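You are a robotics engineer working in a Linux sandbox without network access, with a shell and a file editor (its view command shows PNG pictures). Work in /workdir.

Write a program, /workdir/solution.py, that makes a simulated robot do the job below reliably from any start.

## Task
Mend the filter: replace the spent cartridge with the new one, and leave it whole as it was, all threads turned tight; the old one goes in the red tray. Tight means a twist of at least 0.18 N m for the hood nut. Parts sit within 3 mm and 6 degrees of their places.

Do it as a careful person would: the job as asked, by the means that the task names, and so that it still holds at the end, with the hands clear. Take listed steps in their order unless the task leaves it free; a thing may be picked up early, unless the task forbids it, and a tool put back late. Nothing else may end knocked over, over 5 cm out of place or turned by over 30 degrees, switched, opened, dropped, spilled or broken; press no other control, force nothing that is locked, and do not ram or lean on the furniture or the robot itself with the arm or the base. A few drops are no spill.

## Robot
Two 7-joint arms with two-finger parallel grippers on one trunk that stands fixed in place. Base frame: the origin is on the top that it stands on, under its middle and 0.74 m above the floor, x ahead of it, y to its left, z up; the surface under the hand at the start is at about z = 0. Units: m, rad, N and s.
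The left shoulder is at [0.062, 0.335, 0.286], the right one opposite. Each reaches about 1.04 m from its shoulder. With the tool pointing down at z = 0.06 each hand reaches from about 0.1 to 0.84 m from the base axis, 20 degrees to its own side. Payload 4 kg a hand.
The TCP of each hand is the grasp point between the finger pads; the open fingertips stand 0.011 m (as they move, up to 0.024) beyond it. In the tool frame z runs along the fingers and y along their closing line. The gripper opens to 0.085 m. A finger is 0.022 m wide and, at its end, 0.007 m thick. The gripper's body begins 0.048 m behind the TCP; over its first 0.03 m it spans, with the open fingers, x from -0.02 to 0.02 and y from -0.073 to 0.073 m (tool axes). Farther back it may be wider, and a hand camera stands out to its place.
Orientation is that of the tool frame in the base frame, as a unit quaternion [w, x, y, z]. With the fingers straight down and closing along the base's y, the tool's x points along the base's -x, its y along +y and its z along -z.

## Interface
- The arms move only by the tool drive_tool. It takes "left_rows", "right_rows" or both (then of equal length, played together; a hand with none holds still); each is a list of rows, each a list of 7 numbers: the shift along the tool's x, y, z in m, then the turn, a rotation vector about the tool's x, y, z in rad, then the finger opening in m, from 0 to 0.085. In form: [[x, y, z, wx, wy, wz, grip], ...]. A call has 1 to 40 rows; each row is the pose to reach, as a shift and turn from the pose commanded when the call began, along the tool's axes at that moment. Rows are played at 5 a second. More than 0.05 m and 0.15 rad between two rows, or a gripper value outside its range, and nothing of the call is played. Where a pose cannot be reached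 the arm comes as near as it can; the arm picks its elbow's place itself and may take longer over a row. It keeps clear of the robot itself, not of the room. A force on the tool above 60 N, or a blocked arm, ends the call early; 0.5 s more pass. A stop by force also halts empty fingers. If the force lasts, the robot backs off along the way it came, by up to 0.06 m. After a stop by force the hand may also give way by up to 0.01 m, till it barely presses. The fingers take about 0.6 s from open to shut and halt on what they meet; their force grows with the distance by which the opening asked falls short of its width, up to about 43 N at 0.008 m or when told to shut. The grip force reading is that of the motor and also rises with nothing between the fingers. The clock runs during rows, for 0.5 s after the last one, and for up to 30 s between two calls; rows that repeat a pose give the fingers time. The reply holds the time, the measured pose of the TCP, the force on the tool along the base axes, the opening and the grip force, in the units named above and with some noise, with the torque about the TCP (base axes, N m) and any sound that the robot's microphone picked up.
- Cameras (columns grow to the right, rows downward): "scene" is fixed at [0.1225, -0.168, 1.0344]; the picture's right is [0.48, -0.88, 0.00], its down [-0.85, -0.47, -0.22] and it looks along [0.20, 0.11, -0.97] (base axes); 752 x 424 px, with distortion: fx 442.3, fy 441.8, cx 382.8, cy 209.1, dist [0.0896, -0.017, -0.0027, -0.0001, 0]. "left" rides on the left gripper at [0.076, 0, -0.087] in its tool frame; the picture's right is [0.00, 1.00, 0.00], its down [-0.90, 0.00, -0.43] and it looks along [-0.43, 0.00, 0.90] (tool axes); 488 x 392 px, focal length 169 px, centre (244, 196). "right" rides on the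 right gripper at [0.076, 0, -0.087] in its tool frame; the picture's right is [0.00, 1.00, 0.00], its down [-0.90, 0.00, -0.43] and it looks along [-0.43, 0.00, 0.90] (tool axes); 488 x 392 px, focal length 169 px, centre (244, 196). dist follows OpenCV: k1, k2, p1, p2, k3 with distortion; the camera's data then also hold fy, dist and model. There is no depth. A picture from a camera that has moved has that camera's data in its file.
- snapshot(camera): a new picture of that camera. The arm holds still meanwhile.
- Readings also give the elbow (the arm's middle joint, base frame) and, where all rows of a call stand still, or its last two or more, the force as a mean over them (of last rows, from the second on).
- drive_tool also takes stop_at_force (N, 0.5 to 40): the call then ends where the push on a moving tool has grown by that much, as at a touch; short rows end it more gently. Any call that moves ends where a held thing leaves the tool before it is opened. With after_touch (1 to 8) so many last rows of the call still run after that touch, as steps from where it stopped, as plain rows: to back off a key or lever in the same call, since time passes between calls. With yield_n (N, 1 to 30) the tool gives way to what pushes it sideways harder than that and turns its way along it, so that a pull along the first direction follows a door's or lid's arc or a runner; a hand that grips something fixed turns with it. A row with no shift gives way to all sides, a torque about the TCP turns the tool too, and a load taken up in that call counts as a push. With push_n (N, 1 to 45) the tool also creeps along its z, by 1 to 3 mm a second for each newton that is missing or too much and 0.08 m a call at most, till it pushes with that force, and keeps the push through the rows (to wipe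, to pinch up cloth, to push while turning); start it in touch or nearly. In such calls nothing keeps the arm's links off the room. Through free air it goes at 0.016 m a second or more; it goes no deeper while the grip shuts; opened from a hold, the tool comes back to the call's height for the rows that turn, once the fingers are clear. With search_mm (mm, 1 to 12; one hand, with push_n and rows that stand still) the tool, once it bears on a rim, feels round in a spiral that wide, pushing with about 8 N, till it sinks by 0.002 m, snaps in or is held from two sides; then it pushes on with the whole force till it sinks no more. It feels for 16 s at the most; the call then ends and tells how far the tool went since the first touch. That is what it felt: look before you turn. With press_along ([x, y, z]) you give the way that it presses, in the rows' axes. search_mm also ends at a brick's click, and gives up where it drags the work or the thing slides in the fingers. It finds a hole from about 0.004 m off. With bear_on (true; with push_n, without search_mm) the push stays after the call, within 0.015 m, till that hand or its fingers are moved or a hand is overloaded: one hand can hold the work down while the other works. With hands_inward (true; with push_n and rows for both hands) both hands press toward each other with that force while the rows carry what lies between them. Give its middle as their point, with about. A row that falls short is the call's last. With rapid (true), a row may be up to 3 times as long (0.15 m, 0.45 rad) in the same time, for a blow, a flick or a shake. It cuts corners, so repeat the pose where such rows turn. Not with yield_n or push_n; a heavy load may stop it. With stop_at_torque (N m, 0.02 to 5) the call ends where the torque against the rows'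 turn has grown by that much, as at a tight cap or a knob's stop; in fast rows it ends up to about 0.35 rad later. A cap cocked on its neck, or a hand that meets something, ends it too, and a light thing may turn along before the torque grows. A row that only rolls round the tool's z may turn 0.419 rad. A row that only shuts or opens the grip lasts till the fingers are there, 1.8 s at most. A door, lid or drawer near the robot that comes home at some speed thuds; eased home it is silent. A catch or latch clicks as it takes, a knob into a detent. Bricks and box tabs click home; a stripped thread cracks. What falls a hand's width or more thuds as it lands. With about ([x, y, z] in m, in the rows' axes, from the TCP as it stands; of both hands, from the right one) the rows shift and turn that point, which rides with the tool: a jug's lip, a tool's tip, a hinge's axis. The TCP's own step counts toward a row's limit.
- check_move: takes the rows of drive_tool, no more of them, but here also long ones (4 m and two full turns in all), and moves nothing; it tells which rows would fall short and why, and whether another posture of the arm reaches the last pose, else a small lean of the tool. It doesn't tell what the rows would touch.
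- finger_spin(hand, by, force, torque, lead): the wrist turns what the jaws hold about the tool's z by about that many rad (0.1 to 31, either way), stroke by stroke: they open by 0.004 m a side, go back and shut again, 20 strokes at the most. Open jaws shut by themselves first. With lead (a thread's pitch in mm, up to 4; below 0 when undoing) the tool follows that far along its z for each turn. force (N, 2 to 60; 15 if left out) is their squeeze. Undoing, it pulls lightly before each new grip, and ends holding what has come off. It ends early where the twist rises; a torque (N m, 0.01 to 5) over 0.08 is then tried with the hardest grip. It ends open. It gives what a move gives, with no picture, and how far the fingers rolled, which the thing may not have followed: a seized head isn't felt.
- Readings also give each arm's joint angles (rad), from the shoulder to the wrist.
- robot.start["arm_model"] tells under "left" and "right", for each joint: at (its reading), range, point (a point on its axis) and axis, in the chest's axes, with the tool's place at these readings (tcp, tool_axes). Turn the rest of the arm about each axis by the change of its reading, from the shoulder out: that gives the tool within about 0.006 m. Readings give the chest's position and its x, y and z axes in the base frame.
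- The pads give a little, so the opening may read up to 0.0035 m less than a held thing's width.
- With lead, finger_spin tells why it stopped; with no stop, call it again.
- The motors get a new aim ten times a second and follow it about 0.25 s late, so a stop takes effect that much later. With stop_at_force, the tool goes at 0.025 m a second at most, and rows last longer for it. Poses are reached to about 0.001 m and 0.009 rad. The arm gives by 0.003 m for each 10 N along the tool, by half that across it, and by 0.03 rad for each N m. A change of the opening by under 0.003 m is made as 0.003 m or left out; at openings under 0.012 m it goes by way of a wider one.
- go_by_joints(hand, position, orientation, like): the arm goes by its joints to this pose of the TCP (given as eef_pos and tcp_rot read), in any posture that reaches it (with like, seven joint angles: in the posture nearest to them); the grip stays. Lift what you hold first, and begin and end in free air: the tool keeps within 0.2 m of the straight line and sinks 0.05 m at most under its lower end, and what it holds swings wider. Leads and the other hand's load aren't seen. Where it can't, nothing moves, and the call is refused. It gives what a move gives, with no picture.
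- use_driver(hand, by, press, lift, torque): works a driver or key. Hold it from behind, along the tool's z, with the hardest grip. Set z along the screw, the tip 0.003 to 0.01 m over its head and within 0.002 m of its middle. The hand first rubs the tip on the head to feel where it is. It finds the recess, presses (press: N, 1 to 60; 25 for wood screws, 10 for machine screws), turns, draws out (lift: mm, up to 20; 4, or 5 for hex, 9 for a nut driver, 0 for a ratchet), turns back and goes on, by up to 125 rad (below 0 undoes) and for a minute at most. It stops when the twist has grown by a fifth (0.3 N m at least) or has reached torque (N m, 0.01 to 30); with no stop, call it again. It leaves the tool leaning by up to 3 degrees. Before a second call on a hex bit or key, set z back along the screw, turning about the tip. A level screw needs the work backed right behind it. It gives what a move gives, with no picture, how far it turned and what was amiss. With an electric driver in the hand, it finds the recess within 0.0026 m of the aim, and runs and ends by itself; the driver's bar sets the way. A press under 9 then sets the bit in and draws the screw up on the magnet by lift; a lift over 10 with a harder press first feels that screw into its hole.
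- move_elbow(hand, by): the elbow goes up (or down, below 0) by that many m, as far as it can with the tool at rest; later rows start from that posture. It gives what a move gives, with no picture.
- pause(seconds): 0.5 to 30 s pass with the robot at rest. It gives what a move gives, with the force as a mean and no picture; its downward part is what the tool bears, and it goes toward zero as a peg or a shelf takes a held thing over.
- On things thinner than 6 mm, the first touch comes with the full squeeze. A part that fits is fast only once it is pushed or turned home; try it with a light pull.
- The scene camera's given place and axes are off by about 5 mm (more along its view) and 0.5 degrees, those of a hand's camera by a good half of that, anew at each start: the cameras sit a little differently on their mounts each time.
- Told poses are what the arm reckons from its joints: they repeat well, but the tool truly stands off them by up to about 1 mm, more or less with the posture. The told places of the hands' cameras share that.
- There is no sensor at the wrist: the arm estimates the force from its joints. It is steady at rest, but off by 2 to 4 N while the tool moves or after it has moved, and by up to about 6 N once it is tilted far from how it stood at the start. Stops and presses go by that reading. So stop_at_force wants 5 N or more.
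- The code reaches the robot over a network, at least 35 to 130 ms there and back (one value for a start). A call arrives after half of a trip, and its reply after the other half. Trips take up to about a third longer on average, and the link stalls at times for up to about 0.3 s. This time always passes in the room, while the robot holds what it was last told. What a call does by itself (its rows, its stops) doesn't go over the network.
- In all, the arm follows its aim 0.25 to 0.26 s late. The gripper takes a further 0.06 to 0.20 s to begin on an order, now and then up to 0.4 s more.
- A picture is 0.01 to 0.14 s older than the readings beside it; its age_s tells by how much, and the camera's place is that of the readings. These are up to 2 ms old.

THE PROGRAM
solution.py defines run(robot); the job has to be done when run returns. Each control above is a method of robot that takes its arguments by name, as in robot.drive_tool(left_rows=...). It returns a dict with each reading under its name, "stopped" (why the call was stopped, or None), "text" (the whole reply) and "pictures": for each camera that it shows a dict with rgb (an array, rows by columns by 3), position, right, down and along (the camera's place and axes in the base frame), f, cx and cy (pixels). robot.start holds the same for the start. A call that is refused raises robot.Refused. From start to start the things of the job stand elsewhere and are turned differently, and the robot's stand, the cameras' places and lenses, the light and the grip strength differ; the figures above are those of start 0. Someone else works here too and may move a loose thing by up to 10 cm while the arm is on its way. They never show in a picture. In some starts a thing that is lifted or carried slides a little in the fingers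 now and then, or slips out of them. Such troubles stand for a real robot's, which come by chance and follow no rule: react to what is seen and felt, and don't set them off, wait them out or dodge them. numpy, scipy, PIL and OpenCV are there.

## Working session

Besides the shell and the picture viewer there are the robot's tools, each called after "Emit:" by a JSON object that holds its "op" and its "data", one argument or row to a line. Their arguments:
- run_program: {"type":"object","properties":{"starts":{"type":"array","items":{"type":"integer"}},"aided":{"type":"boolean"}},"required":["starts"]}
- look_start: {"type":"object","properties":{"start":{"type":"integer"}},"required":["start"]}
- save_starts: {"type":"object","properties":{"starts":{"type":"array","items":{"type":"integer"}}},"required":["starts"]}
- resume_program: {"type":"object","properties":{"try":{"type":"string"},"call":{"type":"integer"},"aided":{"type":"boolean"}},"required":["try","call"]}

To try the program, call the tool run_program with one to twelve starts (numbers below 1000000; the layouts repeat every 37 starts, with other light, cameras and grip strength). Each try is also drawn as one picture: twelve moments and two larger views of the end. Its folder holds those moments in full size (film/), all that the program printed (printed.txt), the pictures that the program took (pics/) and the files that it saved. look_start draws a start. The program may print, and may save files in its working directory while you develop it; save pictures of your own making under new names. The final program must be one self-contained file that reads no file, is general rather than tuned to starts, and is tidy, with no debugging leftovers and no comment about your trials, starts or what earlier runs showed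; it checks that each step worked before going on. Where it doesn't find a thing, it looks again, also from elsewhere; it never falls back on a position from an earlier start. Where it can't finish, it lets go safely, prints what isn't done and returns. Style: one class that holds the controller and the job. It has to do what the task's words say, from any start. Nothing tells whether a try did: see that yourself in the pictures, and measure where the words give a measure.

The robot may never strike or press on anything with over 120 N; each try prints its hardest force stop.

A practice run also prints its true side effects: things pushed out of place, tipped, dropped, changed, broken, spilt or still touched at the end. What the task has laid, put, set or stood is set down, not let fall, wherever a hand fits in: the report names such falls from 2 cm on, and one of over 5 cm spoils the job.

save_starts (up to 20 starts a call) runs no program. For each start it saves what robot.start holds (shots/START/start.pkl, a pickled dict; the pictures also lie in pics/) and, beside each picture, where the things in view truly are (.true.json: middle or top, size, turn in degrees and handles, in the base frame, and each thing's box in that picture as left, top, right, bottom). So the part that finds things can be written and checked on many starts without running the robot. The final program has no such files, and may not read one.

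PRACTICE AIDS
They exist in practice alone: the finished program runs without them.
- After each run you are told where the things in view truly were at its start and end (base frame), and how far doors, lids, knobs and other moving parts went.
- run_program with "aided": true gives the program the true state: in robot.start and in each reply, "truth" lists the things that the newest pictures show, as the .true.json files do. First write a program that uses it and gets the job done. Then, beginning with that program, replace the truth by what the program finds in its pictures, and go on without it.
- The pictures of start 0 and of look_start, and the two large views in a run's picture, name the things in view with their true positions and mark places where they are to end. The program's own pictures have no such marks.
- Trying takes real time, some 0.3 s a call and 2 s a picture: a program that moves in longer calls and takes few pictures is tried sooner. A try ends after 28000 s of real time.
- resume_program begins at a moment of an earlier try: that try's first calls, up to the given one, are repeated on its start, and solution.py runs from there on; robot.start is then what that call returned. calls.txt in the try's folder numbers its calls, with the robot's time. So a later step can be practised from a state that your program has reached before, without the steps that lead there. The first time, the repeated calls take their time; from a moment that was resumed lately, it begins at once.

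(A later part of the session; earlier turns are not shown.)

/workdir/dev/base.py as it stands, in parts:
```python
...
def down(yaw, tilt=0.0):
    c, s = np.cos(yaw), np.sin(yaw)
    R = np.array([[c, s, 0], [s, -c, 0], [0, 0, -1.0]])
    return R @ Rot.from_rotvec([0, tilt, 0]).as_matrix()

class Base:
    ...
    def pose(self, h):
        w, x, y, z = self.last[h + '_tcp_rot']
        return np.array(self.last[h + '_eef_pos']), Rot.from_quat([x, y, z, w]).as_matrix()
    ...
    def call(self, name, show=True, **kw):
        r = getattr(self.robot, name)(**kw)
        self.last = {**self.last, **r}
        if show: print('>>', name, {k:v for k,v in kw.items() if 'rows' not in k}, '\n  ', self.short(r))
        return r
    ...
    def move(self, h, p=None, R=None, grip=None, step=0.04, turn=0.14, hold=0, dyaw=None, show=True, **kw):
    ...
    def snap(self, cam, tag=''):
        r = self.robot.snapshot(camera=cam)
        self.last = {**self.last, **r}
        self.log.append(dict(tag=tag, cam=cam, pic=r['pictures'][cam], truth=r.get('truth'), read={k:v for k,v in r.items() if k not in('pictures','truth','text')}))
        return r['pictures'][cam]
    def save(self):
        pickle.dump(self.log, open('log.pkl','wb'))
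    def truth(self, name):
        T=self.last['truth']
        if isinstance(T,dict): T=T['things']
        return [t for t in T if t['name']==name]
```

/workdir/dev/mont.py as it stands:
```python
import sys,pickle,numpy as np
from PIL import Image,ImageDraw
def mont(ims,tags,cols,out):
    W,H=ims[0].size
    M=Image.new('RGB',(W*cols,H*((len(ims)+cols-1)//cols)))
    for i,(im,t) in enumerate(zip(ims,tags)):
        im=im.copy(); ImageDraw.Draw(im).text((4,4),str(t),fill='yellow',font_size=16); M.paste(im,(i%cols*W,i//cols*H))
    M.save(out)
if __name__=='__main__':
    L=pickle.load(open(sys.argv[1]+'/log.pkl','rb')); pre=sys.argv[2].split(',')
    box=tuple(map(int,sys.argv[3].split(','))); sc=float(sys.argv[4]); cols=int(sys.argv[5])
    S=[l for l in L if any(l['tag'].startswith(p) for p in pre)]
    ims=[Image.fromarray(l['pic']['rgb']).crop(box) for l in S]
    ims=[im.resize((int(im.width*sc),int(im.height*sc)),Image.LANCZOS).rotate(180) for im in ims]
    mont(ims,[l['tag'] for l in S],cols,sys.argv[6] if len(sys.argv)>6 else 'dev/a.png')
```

View /workdir/dev/a.png

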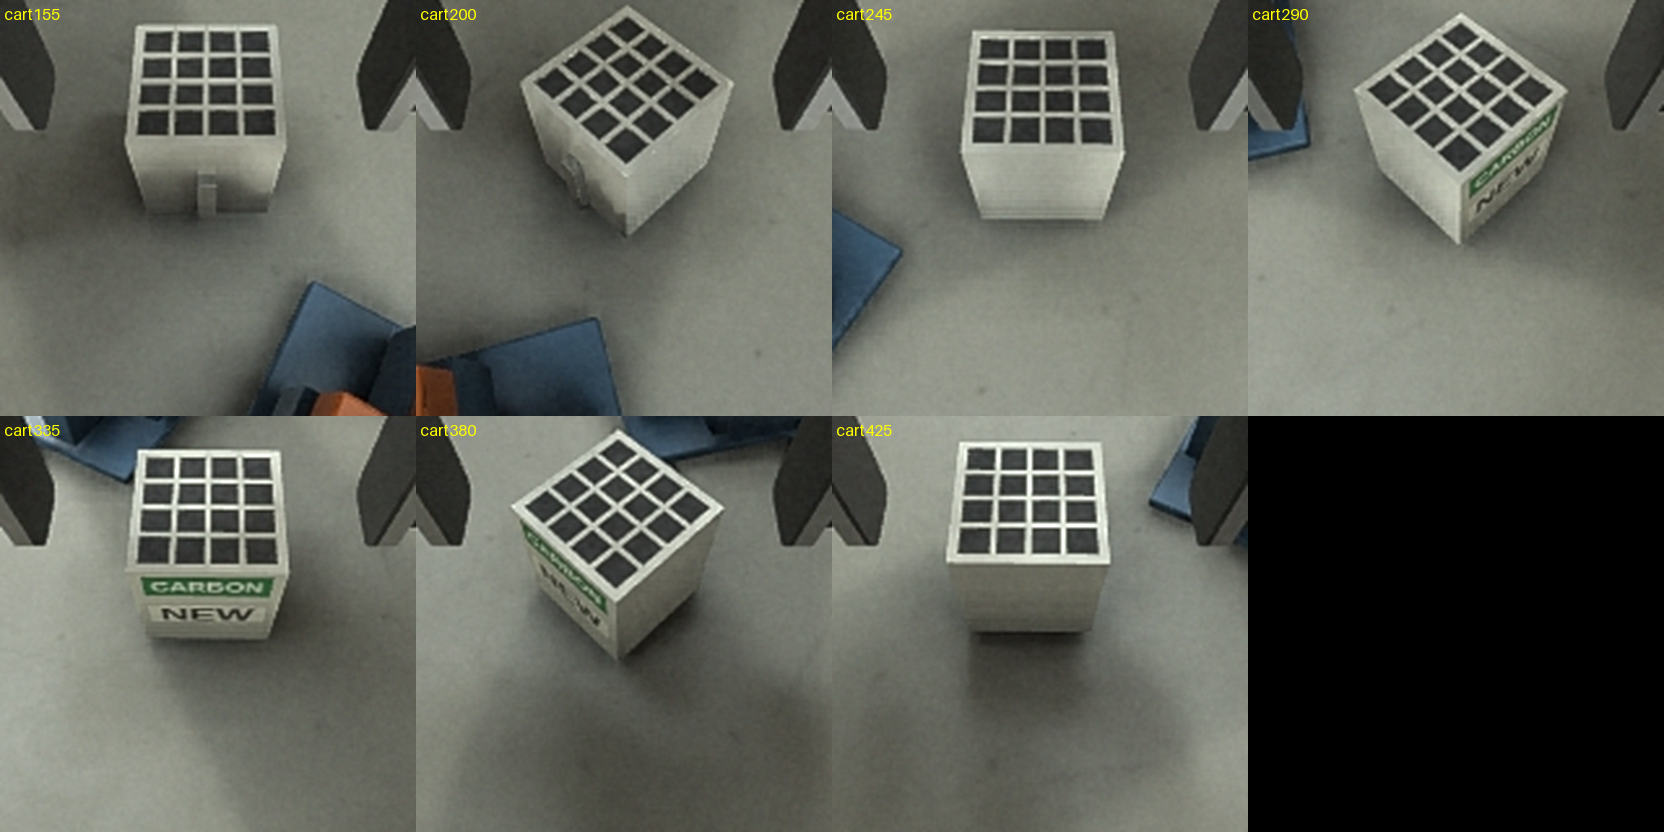

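View /workdir/dev/b.png

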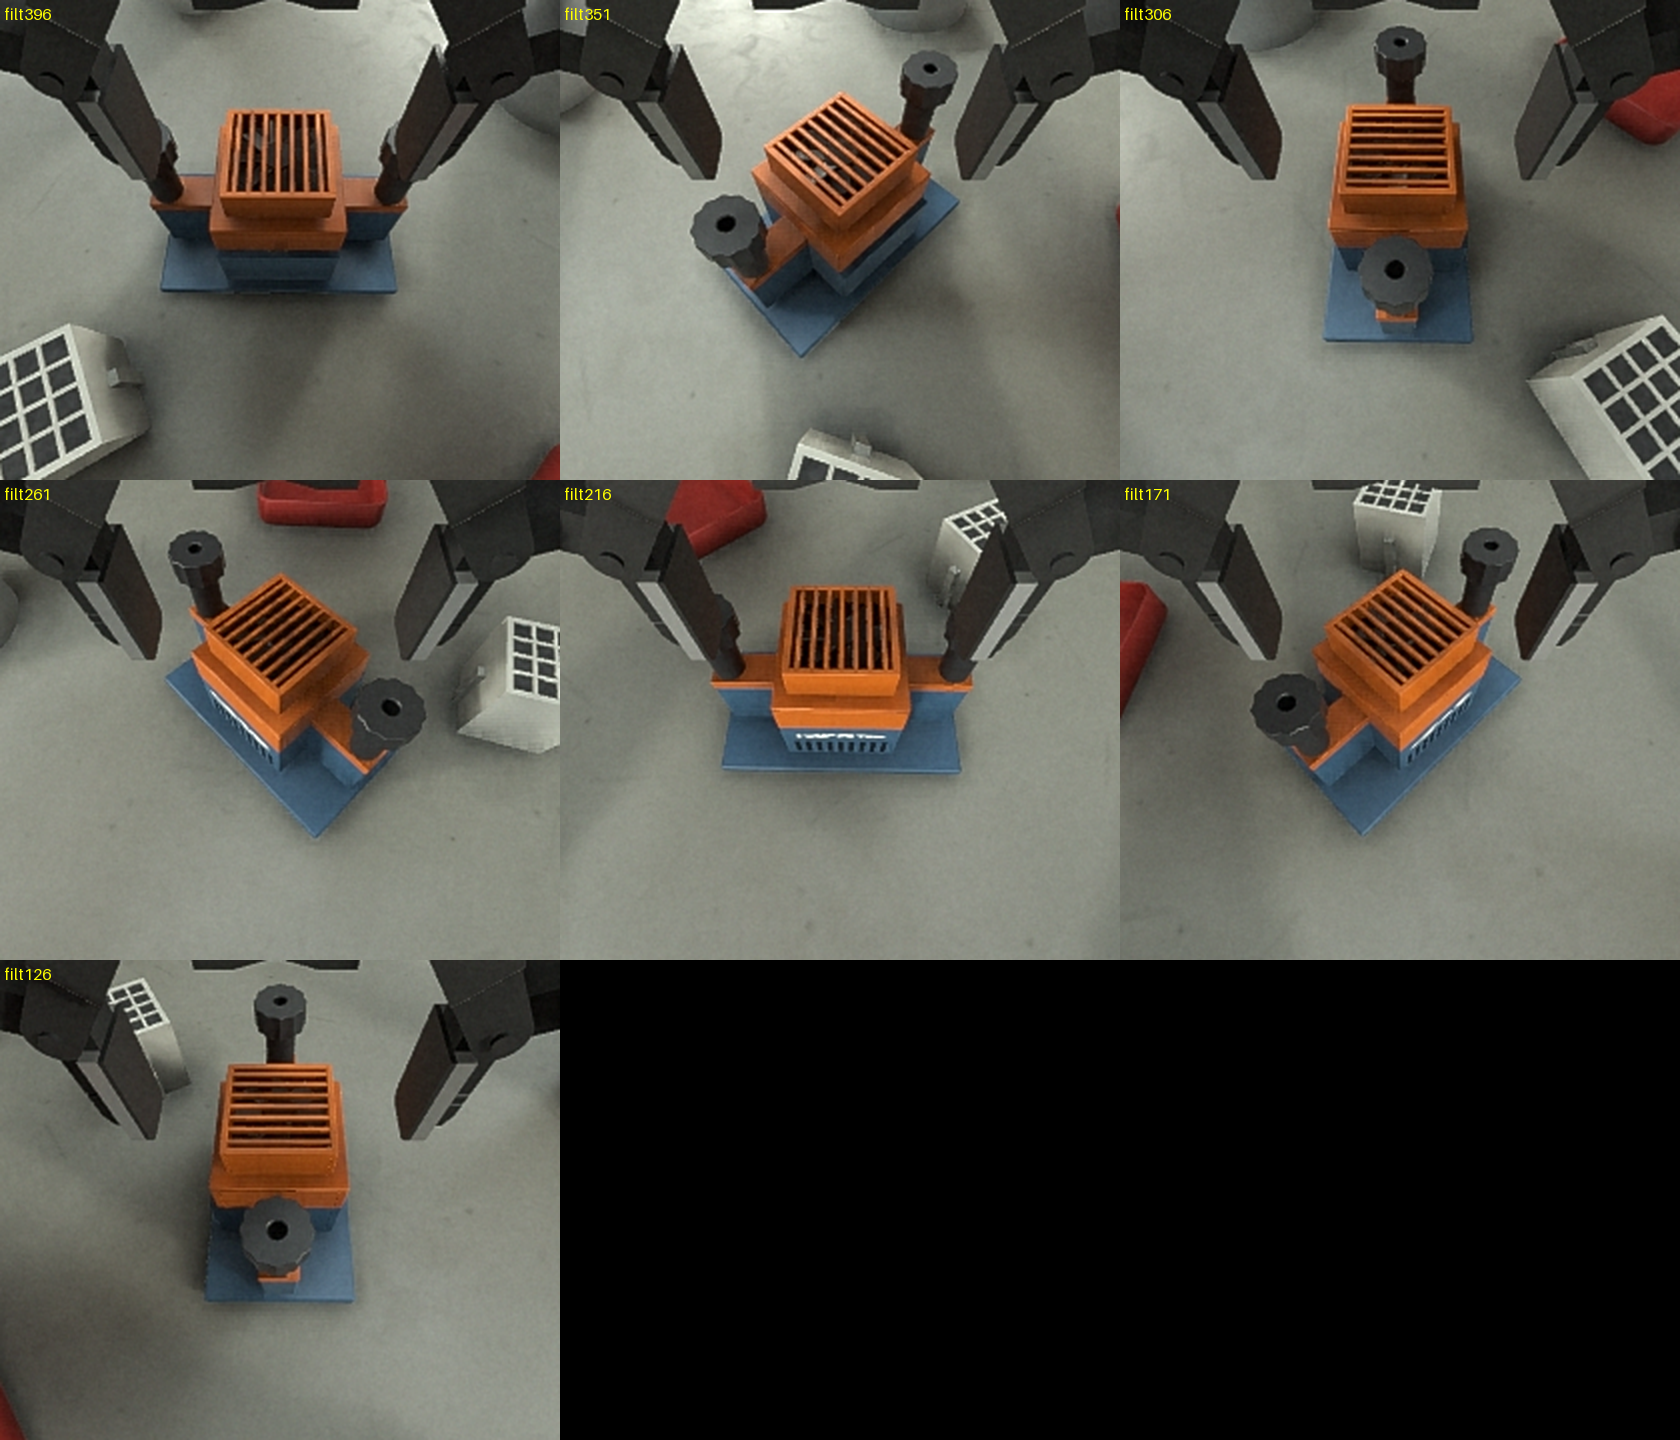

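View /workdir/dev/c.png

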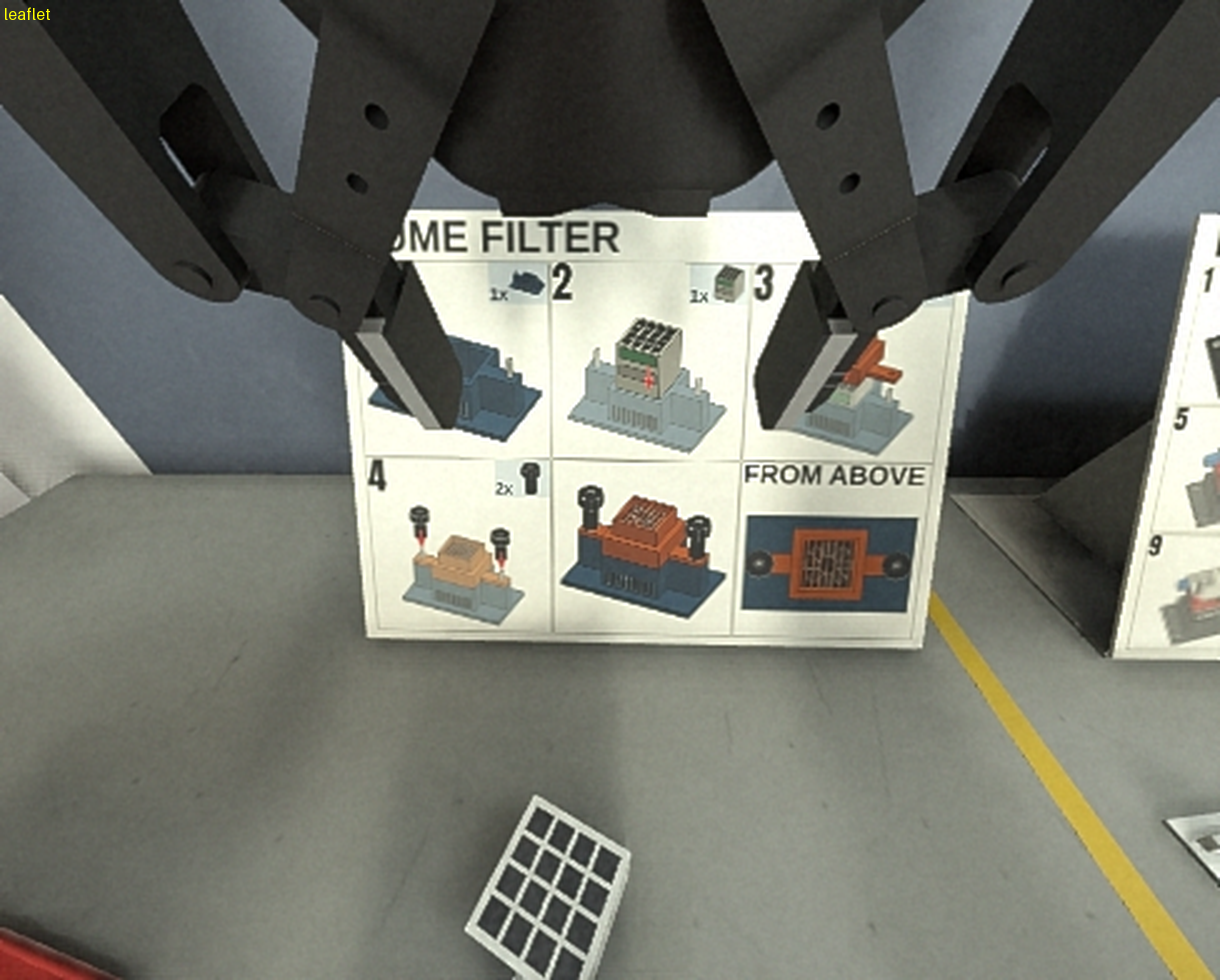

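```bash
cd /workdir; cat > dev/e1.py <<'E'
def run(robot):
    b=Base(robot)
    h='left'
    f=b.truth('filter tub')[0]
    fc=np.array(f['centre']); fy=np.radians(f['yaw'])
    ex=np.array([np.cos(fy),np.sin(fy),0])
    r=b.move('right',[0.4,-0.55,0.36],show=False)
    b.move(h,[0.42,0.0,0.3],down(np.pi,0.0),show=False)
    R=down(fy-np.pi/2)
    n=fc-0.058*ex
    b.move(h,[n[0],n[1],0.14],R,grip=0.045,show=False)
    b.move(h,[n[0],n[1],0.14],R,show=False); b.snap(h,'above')
    b.move(h,[n[0],n[1],0.098],R,step=0.01,show=False); b.snap(h,'at')
    b.move(h,grip=0.0,hold=2); b.snap(h,'grip')
    for k in range(4):
        b.call('finger_spin',hand=h,by=-6.28,lead=-2,force=20)
        b.snap(h,f'spin{k}')
        print([(t['centre'],t['yaw'],t['tilt']) for t in b.truth('hood nut')+b.truth('filter tub')])
    b.save()
E
cat dev/base.py dev/e1.py > solution.py
```

```text
(no output)
```

Emit:
{"op": "run_program", "data": {
  "starts": [0],
  "aided": true
}}

```text
start 0: the program ran to its end; ended at 151 s after 17 calls; force stops 0; side effects: none; picture: runs/005_start0/film.png
truly, at the start (base frame, m): filter tub middle [0.236, -0.107, 0.033], turned -54.0 degrees; new cartridge middle [0.376, -0.126, 0.028], turned 65.0 degrees; fan hood middle [0.236, -0.107, 0.066], turned -54.0 degrees; hood nut middle [0.202, -0.06, 0.072], turned -54.0 degrees; hood nut middle [0.27, -0.154, 0.072], turned -54.0 degrees; red tray top [0.31, 0.127, 0.004], turned -102.0 degrees; fume filter leaflet middle [0.619, -0.176, 0.133], turned -91.0 degrees; extruder cover middle [0.39, -0.495, 0.007], turned -84.0 degrees; extruder body middle [0.38, -0.595, 0.011], turned -98.0 degrees; tension lever middle [0.27, -0.529, 0.007], turned -80.0 degrees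; scrap tray middle [0.31, 0.127, 0.013], turned -102.0 degrees; extruder leaflet middle [0.609, -0.73, 0.133], turned -90.0 degrees; pivot bush middle [0.28, -0.62, 0.008], turned -90.0 degrees
truly, at the end (base frame, m): filter tub middle [0.232, -0.104, 0.033], turned -52.0 degrees; new cartridge middle [0.376, -0.126, 0.028], turned 65.0 degrees; fan hood middle [0.232, -0.104, 0.066], turned -52.0 degrees; hood nut middle [0.197, -0.059, 0.076], turned -56.0 degrees; hood nut middle [0.268, -0.15, 0.072], turned -52.0 degrees; red tray top [0.31, 0.127, 0.004], turned -102.0 degrees; scrap tray middle [0.31, 0.127, 0.013], turned -102.0 degrees; extruder body middle [0.38, -0.595, 0.011], turned -98.0 degrees; extruder cover middle [0.39, -0.495, 0.007], turned -84.0 degrees; tension lever middle [0.27, -0.529, 0.007], turned -80.0 degrees; extruder leaflet middle [0.609, -0.73, 0.133], turned -90.0 degrees; fume filter leaflet middle [0.619, -0.176, 0.133], turned -91.0 degrees
0] | left_ft_force: [-1.8, 1.6, 8.8] | left_mean force: [-1.94, 1.4, 9.16] | left_wrist_torque: [0.09, -0.17, -0.09] | left_width: 0.0259 | left_grasp_force: 42.5 | left_joint angles: [1.018, 0.55, -0.288, 1.904, 0.23, 0.717, 1.075] | left joints allow a turn about the tool's z of: [2.793, -5.061]
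>> finger_spin {'hand': 'left', 'by': -6.28, 'lead': -2, 'force': 20} 
   time: 37.2 | left_eef_pos: [0.201, -0.06, 0.1023] | left_tcp_rot: [-0.002, 0.952, 0.307, -0.003] | left_ft_force: [-0.3, -0.3, 1.4] | left_mean force: [-0.27, -0.32, 1.35] | left_wrist_torque: [0.17, -0.1, -0.18] | left_width: 0.0383 | left_grasp_force: 0.1 | left_joint angles: [1.538, 0.55, 0.454, 1.918, -0.347, 0.756, -1.51] | fingers rolled: -6.283 | strokes: 3
[([0.201, -0.06, 0.073], -55.0, 0), ([0.27, -0.154, 0.072], -54.0, 0), ([0.235, -0.107, 0.033], -54.0, 0)]
>> finger_spin {'hand': 'left', 'by': -6.28, 'lead': -2, 'force': 20} 
   time: 74.4 | left_eef_pos: [0.1998, -0.0585, 0.1041] | left_tcp_rot: [0.0, 0.952, 0.307, -0.003] | left_ft_force: [-0.8, 0.7, 1.5] | left_mean force: [-0.83, 0.81, 1.47] | left_wrist_torque: [-0.03, -0.1, -0.08] | left_width: 0.0389 | left_grasp_force: 0.1 | left_joint angles: [1.461, 0.527, 0.342, 1.925, -0.265, 0.731, -1.587] | fingers rolled: -6.283 | strokes: 4
[([0.199, -0.059, 0.074], -55.0, 0), ([0.269, -0.152, 0.072], -53.0, 0), ([0.234, -0.105, 0.033], -53.0, 0)]
>> finger_spin {'hand': 'left', 'by': -6.28, 'lead': -2, 'force': 20} 
   time: 113.2 | left_eef_pos: [0.1984, -0.0573, 0.1059] | left_tcp_rot: [0.006, 0.952, 0.305, -0.003] | left_ft_force: [-1.2, 1.1, 0.8] | left_mean force: [-1.3, 1.19, 0.81] | left_wrist_torque: [-0.03, -0.18, -0.22] | left_width: 0.0389 | left_grasp_force: 0.1 | left_joint angles: [1.442, 0.511, 0.307, 1.939, -0.237, 0.714, -1.613] | fingers rolled: -6.283 | strokes: 4
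[([0.198, -0.058, 0.075], -55.0, 0), ([0.268, -0.151, 0.072], -53.0, 0), ([0.233, -0.104, 0.033], -53.0, 0)]
>> finger_spin {'hand': 'left', 'by': -6.28, 'lead': -2, 'force': 20} 
   time: 150.5 | left_eef_pos: [0.197, -0.0576, 0.1081] | left_tcp_rot: [0.009, 0.952, 0.305, 0.0] | left_ft_force: [-0.9, 1.9, 0.2] | left_mean force: [-0.84, 1.86, 0.2] | left_wrist_torque: [-0.19, -0.18, -0.13] | left_width: 0.0389 | left_grasp_force: 0.0 | left_joint angles: [1.419, 0.501, 0.264, 1.943, -0.194, 0.705, -1.66] | fingers rolled: -6.283 | strokes: 4
[([0.197, -0.059, 0.076], -56.0, 0), ([0.268, -0.15, 0.072], -52.0, 0), ([0.232, -0.104, 0.033], -52.0, 0)]
```

```bash
cd /workdir; ls -la --time-style=full-iso runs/005_start0/ solution.py; python3 dev/mont.py runs/005_start0 above,at,grip,spin 154,130,334,310 2.6 4 dev/a.png; head -5 runs/005_start0/printed.txt
```

```text
-rw-r--r-- 1 agent agent 3195 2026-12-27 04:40:48.862324161 +0000 solution.py

runs/005_start0/:
total 5196
drwxr-xr-x 4 agent agent    4096 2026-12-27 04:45:10.361413903 +0000 .
drwxr-xr-x 5 agent agent    4096 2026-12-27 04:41:12.873406560 +0000 ..
-rw-r--r-- 1 agent agent     333 1970-01-01 00:00:00.000000000 +0000 calls.txt
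drwxr-xr-x 2 agent agent    4096 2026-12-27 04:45:10.353413903 +0000 film
-rw-r--r-- 1 agent agent 1256990 1970-01-01 00:00:00.000000000 +0000 film.png
-rw-r--r-- 1 agent agent 4032783 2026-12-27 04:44:55.655794740 +0000 log.pkl
drwxr-xr-x 2 agent agent    4096 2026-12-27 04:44:55.647358777 +0000 pics
-rw-r--r-- 1 agent agent    2614 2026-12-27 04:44:55.653413449 +0000 printed.txt
-rw-r--r-- 1 agent agent    3195 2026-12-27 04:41:12.879593529 +0000 solution.py
>> drive_tool {} 
   time: 8.8 | left_eef_pos: [0.2017, -0.0603, 0.1002] | left_tcp_rot: [0.001, -0.309, 0.951, 0.0] | left_ft_force: [-1.8, 1.6, 8.8] | left_mean force: [-1.94, 1.4, 9.16] | left_wrist_torque: [0.09, -0.17, -0.09] | left_width: 0.0259 | left_grasp_force: 42.5 | left_joint angles: [1.018, 0.55, -0.288, 1.904, 0.23, 0.717, 1.075] | left joints allow a turn about the tool's z of: [2.793, -5.061]
>> finger_spin {'hand': 'left', 'by': -6.28, 'lead': -2, 'force': 20} 
   time: 37.2 | left_eef_pos: [0.201, -0.06, 0.1023] | left_tcp_rot: [-0.002, 0.952, 0.307, -0.003] | left_ft_force: [-0.3, -0.3, 1.4] | left_mean force: [-0.27, -0.32, 1.35] | left_wrist_torque: [0.17, -0.1, -0.18] | left_width: 0.0383 | left_grasp_force: 0.1 | left_joint angles: [1.538, 0.55, 0.454, 1.918, -0.347, 0.756, -1.51] | fingers rolled: -6.283 | strokes: 3
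[([0.201, -0.06, 0.073], -55.0, 0), ([0.27, -0.154, 0.072], -54.0, 0), ([0.235, -0.107, 0.033], -54.0, 0)]
```

View /workdir/dev/a.png

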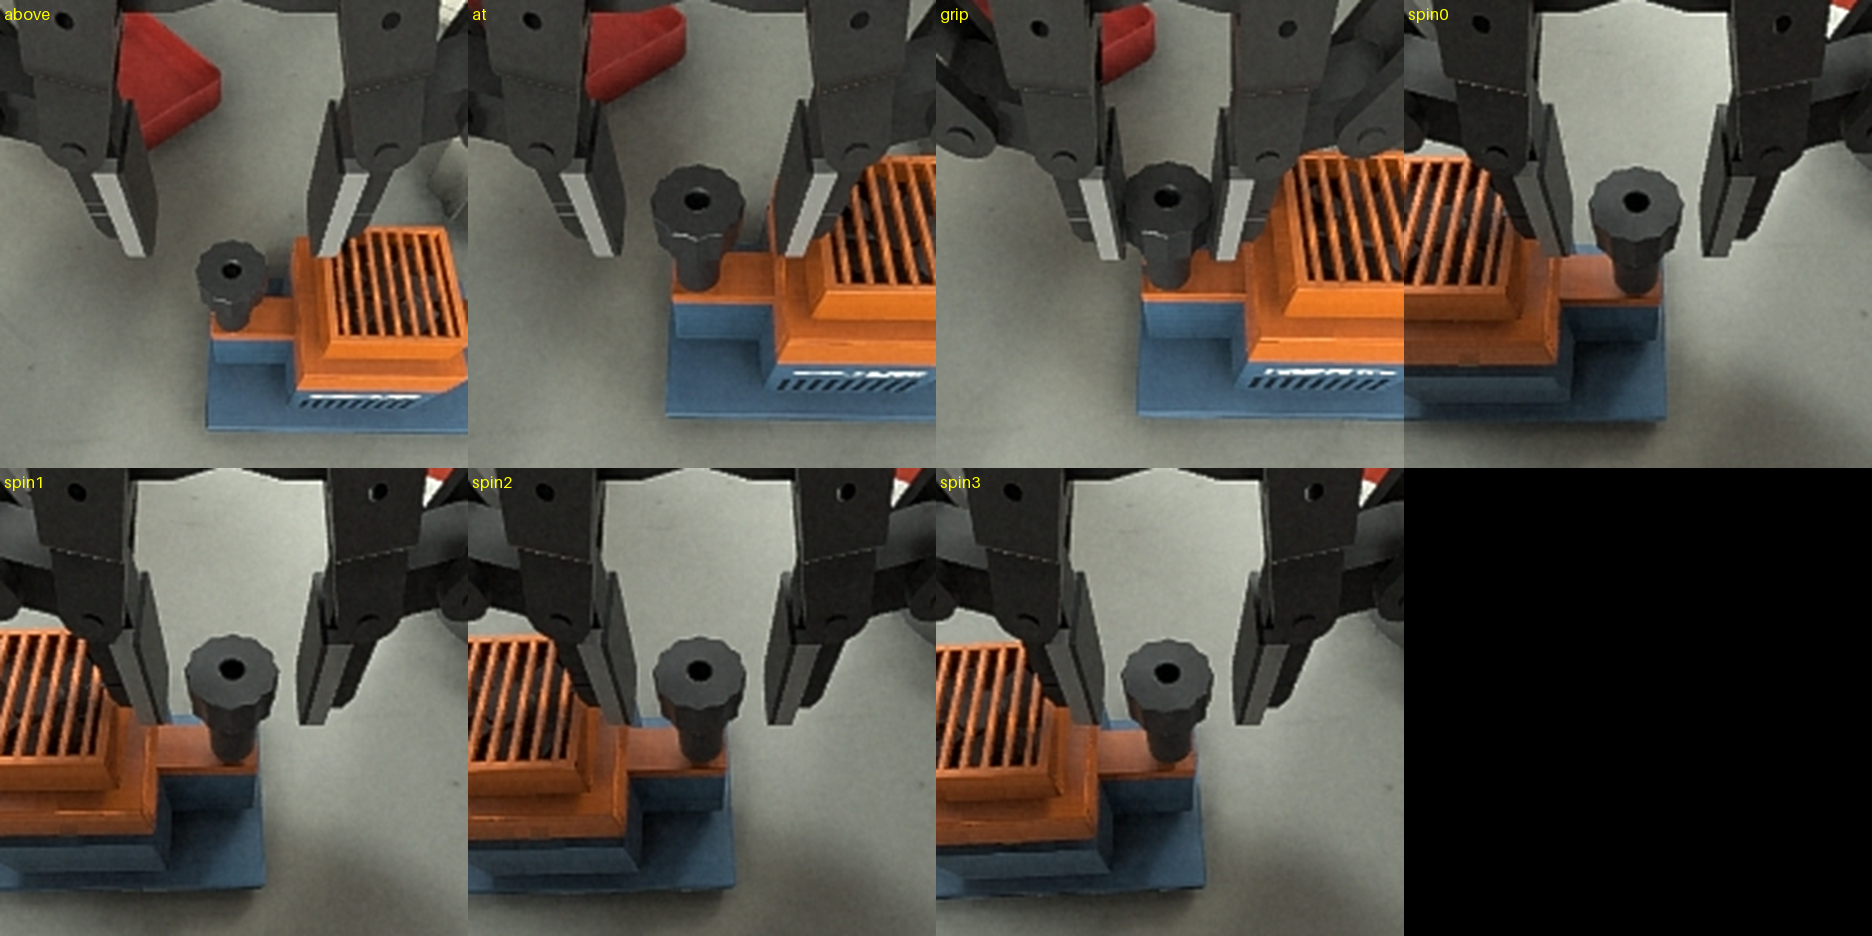

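```bash
cd /workdir; cat > dev/e1.py <<'E'
def run(robot):
    b=Base(robot)
    h='left'
    f=b.truth('filter tub')[0]
    fc=np.array(f['centre']); fy=np.radians(f['yaw'])
    ex=np.array([np.cos(fy),np.sin(fy),0])
    r=b.move('right',[0.4,-0.55,0.36],show=False)
    b.move(h,[0.42,0.0,0.3],down(np.pi,0.0),show=False)
    R=down(np.radians(126))
    n=fc-0.058*ex
    b.move(h,[n[0],n[1],0.14],R,grip=0.045,show=False)
    b.move(h,[n[0],n[1],0.102],R,step=0.01,grip=0.036); b.snap(h,'at')
    N=13; S=5.2
    for k in range(9):
        g=0.022
        b.call('drive_tool',left_rows=[[0,0,0,0,0,0,g]]*2)
        b.call('drive_tool',left_rows=[[0,0,-0.001*S/6.283*i/N,0,0,-S*i/N,g] for i in range(1,N+1)])
        if k>=4:
            b.call('drive_tool',left_rows=[[0,0,-0.002,0,0,0,g]]*3)
            b.snap(h,f'pull{k}')
            print([(t['centre'],t['yaw'],t['tilt']) for t in b.truth('hood nut')+b.truth('filter tub')])
            b.call('drive_tool',left_rows=[[0,0,0.002,0,0,0,g]],show=False)
        b.call('drive_tool',left_rows=[[0,0,0,0,0,0,0.036]]+[[0,0,0,0,0,S*i/N,0.036] for i in range(1,N+1)])
        b.snap(h,f'spin{k}')
        print([(t['centre'],t['yaw'],t['tilt']) for t in b.truth('hood nut')+b.truth('filter tub')])
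    b.save()
E
cat dev/base.py dev/e1.py > solution.py
```

```text
(no output)
```

Emit:
{"op": "run_program", "data": {
  "starts": [0],
  "aided": true
}}

```text
start 0: the program ran to its end; ended at 117 s after 56 calls; force stops 0; side effects: none; picture: runs/006_start0/film.png
truly, at the start (base frame, m): filter tub middle [0.236, -0.107, 0.033], turned -54.0 degrees; new cartridge middle [0.376, -0.126, 0.028], turned 65.0 degrees; fan hood middle [0.236, -0.107, 0.066], turned -54.0 degrees; hood nut middle [0.202, -0.06, 0.072], turned -54.0 degrees; hood nut middle [0.27, -0.154, 0.072], turned -54.0 degrees; red tray top [0.31, 0.127, 0.004], turned -102.0 degrees; fume filter leaflet middle [0.619, -0.176, 0.133], turned -91.0 degrees; extruder cover middle [0.39, -0.495, 0.007], turned -84.0 degrees; extruder body middle [0.38, -0.595, 0.011], turned -98.0 degrees; tension lever middle [0.27, -0.529, 0.007], turned -80.0 degrees; scrap tray middle [0.31, 0.127, 0.013], turned -102.0 degrees; extruder leaflet middle [0.609, -0.73, 0.133], turned -90.0 degrees; pivot bush middle [0.28, -0.62, 0.008], turned -90.0 degrees
truly, at the end (base frame, m): filter tub middle [0.242, -0.103, 0.033], turned -47.0 degrees; new cartridge middle [0.376, -0.126, 0.028], turned 65.0 degrees; fan hood middle [0.242, -0.103, 0.066], turned -47.0 degrees; hood nut middle [0.202, -0.06, 0.078], turned 71.0 degrees; hood nut middle [0.282, -0.145, 0.072], turned -47.0 degrees; red tray top [0.31, 0.127, 0.004], turned -102.0 degrees; scrap tray middle [0.31, 0.127, 0.013], turned -102.0 degrees; extruder body middle [0.38, -0.595, 0.011], turned -98.0 degrees; extruder cover middle [0.39, -0.495, 0.007], turned -84.0 degrees; tension lever middle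 [0.27, -0.529, 0.007], turned -80.0 degrees; pivot bush middle [0.28, -0.62, 0.008], turned -90.0 degrees; extruder leaflet middle [0.609, -0.73, 0.133], turned -90.0 degrees; fume filter leaflet middle [0.619, -0.176, 0.133], turned -91.0 degrees
56, 1.138, 1.925, -0.82, 1.021, -1.545] | left joints allow a turn about the tool's z of: [6.283, 0.0]
[([0.202, -0.061, 0.081], 132.0, 1), ([0.282, -0.145, 0.072], -47.0, 0), ([0.242, -0.103, 0.033], -47.0, 0)]
>> drive_tool {} 
   time: 104.3 | left_eef_pos: [0.2023, -0.0601, 0.1088] | left_tcp_rot: [0.003, 0.455, 0.89, -0.002] | left_ft_force: [0.0, 0.3, 1.5] | left_wrist_torque: [0.0, -0.13, -0.1] | left_width: 0.0359 | left_grasp_force: 0.0 | left_joint angles: [0.466, 0.995, -1.349, 1.88, 1.061, 1.22, 1.897] | left joints allow a turn about the tool's z of: [1.396, -6.283]
[([0.202, -0.061, 0.078], 132.0, 0), ([0.282, -0.145, 0.072], -47.0, 0), ([0.242, -0.103, 0.033], -47.0, 0)]
>> drive_tool {} 
   time: 105.7 | left_eef_pos: [0.2024, -0.0602, 0.1088] | left_tcp_rot: [0.003, 0.454, 0.891, 0.0] | left_ft_force: [0.2, -0.1, 1.2] | left_mean force: [0.27, -0.28, 1.24] | left_wrist_torque: [0.07, -0.11, -0.14] | left_width: 0.0257 | left_grasp_force: 16.7 | left_joint angles: [0.469, 0.993, -1.347, 1.878, 1.061, 1.22, 1.894] | left joints allow a turn about the tool's z of: [1.396, -6.283]
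>> drive_tool {} 
   time: 110.2 | left_eef_pos: [0.2021, -0.0603, 0.1099] | left_tcp_rot: [0.003, 0.847, 0.532, -0.001] | left_ft_force: [0.2, 0.7, 1.2] | left_wrist_torque: [0.05, -0.01, -0.11] | left_width: 0.0257 | left_grasp_force: 20.7 | left_joint angles: [1.953, 0.766, 1.161, 1.934, -0.84, 1.026, -1.527] | left joints allow a turn about the tool's z of: [6.283, 0.0]
>> drive_tool {} 
   time: 111.4 | left_eef_pos: [0.2026, -0.0599, 0.1113] | left_tcp_rot: [0.002, 0.848, 0.531, -0.001] | left_ft_force: [-0.5, 1.0, -0.4] | left_mean force: [-0.51, 0.96, -0.36] | left_wrist_torque: [-0.03, -0.17, -0.13] | left_width: 0.0257 | left_grasp_force: 20.8 | left_joint angles: [1.951, 0.763, 1.161, 1.93, -0.833, 1.03, -1.529] | left joints allow a turn about the tool's z of: [6.283, 0.0]
[([0.203, -0.06, 0.081], 71.0, 1), ([0.282, -0.145, 0.072], -47.0, 0), ([0.242, -0.103, 0.033], -47.0, 0)]
>> drive_tool {} 
   time: 117.3 | left_eef_pos: [0.2026, -0.0607, 0.1094] | left_tcp_rot: [0.001, 0.455, 0.891, -0.003] | left_ft_force: [1.0, 0.4, 0.3] | left_wrist_torque: [-0.09, 0.05, -0.08] | left_width: 0.0359 | left_grasp_force: 0.1 | left_joint angles: [0.482, 0.939, -1.279, 1.874, 1.004, 1.157, 1.946] | left joints allow a turn about the tool's z of: [1.222, -6.283]
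[([0.202, -0.06, 0.078], 71.0, 0), ([0.282, -0.145, 0.072], -47.0, 0), ([0.242, -0.103, 0.033], -47.0, 0)]
```

```bash
cd /workdir; cat > dev/pp.sh <<'E'
sed -e 's/left_//g; s/right_//g; s/| \(left\|right\) joints allow a turn about the tool.s z of/allow/; s/ft_force/F/; s/wrist_torque/T/; s/eef_pos/p/; s/tcp_rot/q/; s/grasp_force/gf/; s/joint angles/j/; s/mean force/mF/' "$@" | grep -v '^>> drive_tool {} $'
E
sh dev/pp.sh runs/006*/printed.txt | sed 's/| q: [^|]*//; s/| j: \[[^]]*, \([-0-9.]*\)\]/j7 \1/; s/allow.*//'
```

```text
   time: 6.3 | p: [0.2022, -0.0608, 0.1023] | F: [-0.2, -0.6, 0.6] | T: [0.16, -0.14, -0.08] | width: 0.0365 | gf: 0.1 j7 2.414 
   time: 7.6 | p: [0.2023, -0.0601, 0.1029] | F: [-0.9, 0.4, 0.1] | mF: [-0.52, 0.4, 0.56] | T: [0.15, -0.19, -0.14] | width: 0.0259 | gf: 15.9 j7 2.409 
   time: 12.4 | p: [0.2024, -0.0603, 0.1037] | F: [-2.2, 0.9, -0.8] | T: [0.02, -0.26, -0.04] | width: 0.0259 | gf: 20.8 j7 -1.525 
   time: 17.3 | p: [0.2031, -0.0606, 0.1037] | F: [-0.8, -0.3, 2.3] | T: [0.02, -0.11, 0.03] | width: 0.0359 | gf: 0.1 j7 1.939 
[([0.203, -0.06, 0.073], -117.0, 0), ([0.27, -0.154, 0.072], -54.0, 0), ([0.236, -0.107, 0.033], -54.0, 0)]
   time: 18.8 | p: [0.2026, -0.0603, 0.1036] | F: [-0.8, -0.2, 1.8] | mF: [-0.74, -0.01, 1.93] | T: [0.03, -0.15, 0.05] | width: 0.0243 | gf: 20.1 j7 1.936 
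   time: 23.3 | p: [0.2015, -0.0605, 0.1044] | F: [-0.8, 1.8, 1.9] | T: [0.08, 0.13, -0.18] | width: 0.024 | gf: 19.5 j7 -1.593 
   time: 28.4 | p: [0.2029, -0.0607, 0.104] | F: [-0.8, 0.0, 2.1] | T: [0.02, -0.04, -0.15] | width: 0.0365 | gf: 0.1 j7 1.894 
[([0.202, -0.06, 0.074], 177.0, 0), ([0.27, -0.154, 0.072], -54.0, 0), ([0.236, -0.107, 0.033], -54.0, 0)]
   time: 29.7 | p: [0.2025, -0.0606, 0.1038] | F: [-1.1, -1.1, 1.4] | mF: [-1.41, -0.73, 2.24] | T: [0.12, -0.06, -0.24] | width: 0.0257 | gf: 21.3 j7 1.883 
   time: 34.2 | p: [0.202, -0.0602, 0.1045] | F: [-2.9, 1.7, 0.6] | T: [0.22, -0.22, -0.03] | width: 0.0257 | gf: 20.9 j7 -1.58 
   time: 39.1 | p: [0.2032, -0.0601, 0.1047] | F: [-0.3, -0.4, 0.3] | T: [0.22, -0.18, -0.02] | width: 0.0359 | gf: 0.1 j7 1.953 
[([0.202, -0.06, 0.075], 116.0, 0), ([0.272, -0.153, 0.072], -53.0, 0), ([0.237, -0.106, 0.033], -53.0, 0)]
   time: 40.7 | p: [0.2028, -0.0602, 0.1044] | F: [-0.1, -0.8, 1.6] | mF: [-0.14, -0.88, 1.46] | T: [0.28, -0.1, -0.04] | width: 0.0257 | gf: 16.2 j7 1.95 
   time: 46.0 | p: [0.2027, -0.0605, 0.1057] | F: [0.0, -0.5, 0.9] | T: [0.3, 0.17, -0.06] | width: 0.024 | gf: 20.0 j7 -1.587 
   time: 51.0 | p: [0.2034, -0.0606, 0.1074] | F: [-0.6, 1.6, 0.9] | T: [-0.21, -0.17, -0.14] | width: 0.0359 | gf: 0.1 j7 1.974 
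[([0.202, -0.06, 0.076], 42.0, 0), ([0.277, -0.148, 0.072], -49.0, 0), ([0.24, -0.104, 0.033], -49.0, 0)]
   time: 53.1 | p: [0.2027, -0.0607, 0.1068] | F: [-1.2, -0.1, 4.0] | mF: [-0.69, 0.4, 2.52] | T: [-0.01, 0.02, -0.13] | width: 0.0259 | gf: 16.8 j7 1.97 
   time: 57.7 | p: [0.202, -0.0601, 0.1067] | F: [-3.0, 2.0, 3.1] | T: [0.04, -0.19, -0.17] | width: 0.0257 | gf: 21.0 j7 -1.527 
   time: 58.8 | p: [0.2021, -0.0602, 0.1071] | F: [-0.9, -0.1, -0.4] | mF: [-1.2, 0.02, -0.35] | T: [0.05, -0.12, -0.18] | width: 0.0257 | gf: 20.4 j7 -1.527 
[([0.203, -0.06, 0.077], -20.0, 0), ([0.278, -0.148, 0.072], -50.0, 0), ([0.24, -0.104, 0.033], -50.0, 0)]
   time: 64.9 | p: [0.2027, -0.0603, 0.1065] | F: [-1.4, -0.6, 0.9] | T: [0.1, -0.11, 0.02] | width: 0.0359 | gf: 0.1 j7 1.897 
[([0.202, -0.059, 0.077], -20.0, 0), ([0.278, -0.148, 0.072], -49.0, 0), ([0.24, -0.104, 0.033], -49.0, 0)]
   time: 66.2 | p: [0.2029, -0.06, 0.1063] | F: [-0.7, -0.1, 0.5] | mF: [-0.76, -0.05, 0.66] | T: [0.07, -0.06, 0.02] | width: 0.0257 | gf: 15.9 j7 1.897 
   time: 71.4 | p: [0.2023, -0.0599, 0.1068] | F: [-2.0, -1.3, 0.7] | T: [0.47, -0.13, -0.1] | width: 0.024 | gf: 19.5 j7 -1.576 
   time: 72.6 | p: [0.2026, -0.061, 0.1086] | F: [-1.1, -1.8, -3.0] | mF: [-1.1, -1.82, -2.63] | T: [0.53, -0.05, -0.17] | width: 0.024 | gf: 19.8 j7 -1.58 
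[([0.203, -0.061, 0.08], -94.0, 1), ([0.282, -0.146, 0.074], -47.0, 1), ([0.242, -0.103, 0.035], -47.0, 1)]
   time: 79.1 | p: [0.2025, -0.0597, 0.1072] | F: [-0.7, -1.2, 1.6] | T: [0.22, -0.17, -0.11] | width: 0.0359 | gf: 0.1 j7 1.899 
[([0.203, -0.059, 0.077], -94.0, 0), ([0.281, -0.145, 0.072], -48.0, 0), ([0.242, -0.102, 0.033], -48.0, 0)]
   time: 80.3 | p: [0.2024, -0.0596, 0.1074] | F: [1.1, -0.3, 2.6] | mF: [0.24, -0.66, 2.38] | T: [0.3, -0.23, -0.08] | width: 0.0259 | gf: 16.6 j7 1.897 
   time: 84.8 | p: [0.2019, -0.0602, 0.1084] | F: [-1.6, 1.4, 2.1] | T: [-0.05, 0.03, -0.16] | width: 0.0259 | gf: 20.4 j7 -1.595 
   time: 86.0 | p: [0.2022, -0.0601, 0.1093] | F: [1.4, -0.4, -2.1] | mF: [1.32, -0.4, -2.12] | T: [0.09, 0.16, -0.13] | width: 0.0259 | gf: 20.7 j7 -1.595 
[([0.202, -0.06, 0.079], -155.0, 1), ([0.281, -0.145, 0.073], -47.0, 1), ([0.241, -0.102, 0.034], -47.0, 1)]
   time: 91.7 | p: [0.203, -0.0604, 0.108] | F: [-0.9, -0.4, 0.6] | T: [0.05, -0.21, -0.08] | width: 0.0359 | gf: 0.0 j7 1.948 
[([0.201, -0.06, 0.078], -155.0, 0), ([0.281, -0.145, 0.072], -47.0, 0), ([0.241, -0.102, 0.033], -47.0, 0)]
   time: 92.9 | p: [0.2025, -0.0606, 0.1078] | F: [-1.9, 0.1, 1.5] | mF: [-1.23, 0.3, 1.55] | T: [-0.05, -0.26, 0.02] | width: 0.0251 | gf: 16.4 j7 1.941 
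   time: 97.4 | p: [0.202, -0.0605, 0.1095] | F: [-1.1, 1.6, -0.6] | T: [-0.15, -0.28, 0.08] | width: 0.024 | gf: 20.0 j7 -1.541 
   time: 98.6 | p: [0.2021, -0.0606, 0.1104] | F: [-1.3, 0.6, -0.3] | mF: [-1.26, 0.6, -0.21] | T: [-0.03, -0.36, 0.03] | width: 0.024 | gf: 20.0 j7 -1.545 
[([0.202, -0.061, 0.081], 132.0, 1), ([0.282, -0.145, 0.072], -47.0, 0), ([0.242, -0.103, 0.033], -47.0, 0)]
   time: 104.3 | p: [0.2023, -0.0601, 0.1088] | F: [0.0, 0.3, 1.5] | T: [0.0, -0.13, -0.1] | width: 0.0359 | gf: 0.0 j7 1.897 
[([0.202, -0.061, 0.078], 132.0, 0), ([0.282, -0.145, 0.072], -47.0, 0), ([0.242, -0.103, 0.033], -47.0, 0)]
   time: 105.7 | p: [0.2024, -0.0602, 0.1088] | F: [0.2, -0.1, 1.2] | mF: [0.27, -0.28, 1.24] | T: [0.07, -0.11, -0.14] | width: 0.0257 | gf: 16.7 j7 1.894 
   time: 110.2 | p: [0.2021, -0.0603, 0.1099] | F: [0.2, 0.7, 1.2] | T: [0.05, -0.01, -0.11] | width: 0.0257 | gf: 20.7 j7 -1.527 
   time: 111.4 | p: [0.2026, -0.0599, 0.1113] | F: [-0.5, 1.0, -0.4] | mF: [-0.51, 0.96, -0.36] | T: [-0.03, -0.17, -0.13] | width: 0.0257 | gf: 20.8 j7 -1.529 
[([0.203, -0.06, 0.081], 71.0, 1), ([0.282, -0.145, 0.072], -47.0, 0), ([0.242, -0.103, 0.033], -47.0, 0)]
   time: 117.3 | p: [0.2026, -0.0607, 0.1094] | F: [1.0, 0.4, 0.3] | T: [-0.09, 0.05, -0.08] | width: 0.0359 | gf: 0.1 j7 1.946 
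[([0.202, -0.06, 0.078], 71.0, 0), ([0.282, -0.145, 0.072], -47.0, 0), ([0.242, -0.103, 0.033], -47.0, 0)]
```

```bash
cd /workdir; cat > dev/e1.py <<'E'
def run(robot):
    b=Base(robot)
    h='left'
    b.snap('scene')
    def T(): print('T',[(t['name'][:9],t['centre'],t['yaw'],t['tilt']) for t in b.last['truth'] if t['name'] in ('hood nut','filter tub','fan hood') or 'cartr' in t['name']])
    f=b.truth('filter tub')[0]
    fc=np.array(f['centre']); fy=np.radians(f['yaw'])
    ex=np.array([np.cos(fy),np.sin(fy),0])
    def park(xy,k):
        p,R=b.pose(h)
        b.move(h,grip=0.018,hold=1)
        b.move(h,p+[0,0,0.02],step=0.005); b.snap(h,f'nut{k}up'); T()
        b.move(h,p+[0,0,0.05],show=False)
        b.move(h,[*xy,0.15],down(np.pi),show=False)
        b.move(h,[*xy,p[2]-0.058+0.008],show=False); b.snap(h,f'nut{k}low'); T()
        b.move(h,[*xy,p[2]-0.058-0.006],step=0.002,stop_at_force=5)
        b.move(h,grip=0.04,hold=1); b.snap(h,f'nut{k}open'); T()
        b.move(h,[*xy,0.15],show=False); b.snap(h,f'nut{k}left'); T()
    park([0.33,0.0],0)
    R=down(np.radians(126))
    n=fc+0.058*ex
    b.move(h,[n[0],n[1],0.14],R,grip=0.045,show=False)
    b.move(h,[n[0],n[1],0.102],R,step=0.01,grip=0.036); b.snap(h,'at')
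    N=13; S=5.2
    for k in range(8):
        g=0.022
        b.call('drive_tool',left_rows=[[0,0,0,0,0,0,g]]+[[0,0,-0.001*S/6.283*i/N,0,0,-S*i/N,g] for i in range(1,N+1)],show=False)
        b.call('drive_tool',left_rows=[[0,0,0,0,0,0,0.036]]+[[0,0,0,0,0,S*i/N,0.036] for i in range(1,N+1)],show=False)
    b.snap(h,'undone'); T()
    park([0.21,0.06],1)
    b.snap('scene'); f=b.truth('filter tub')[0]
    fc=np.array(f['centre']); fy=np.radians(f['yaw'])
    for y in (270,225,180):
        R=down(fy+np.radians(y))
        b.move(h,np.array([fc[0],fc[1],0.125])+R[:,0]*0.02,R,grip=0.085,show=False); b.snap(h,f'nonuts{y}')
    R=down(fy+np.pi)
    b.move(h,[fc[0],fc[1],0.125],R,show=False)
    b.move(h,[fc[0],fc[1],0.072],R,step=0.01,grip=0.075); b.snap(h,'hoodat')
    b.move(h,grip=0.054,hold=2); b.snap(h,'hoodgrip'); T()
    b.move(h,[fc[0],fc[1],0.085],R,step=0.002); b.snap(h,'hoodup'); T()
    b.move(h,[fc[0],fc[1],0.13],R,step=0.01); b.snap(h,'hoodup2'); T()
    b.save()
E
cat dev/base.py dev/e1.py > solution.py
```

```text
(no output)
```

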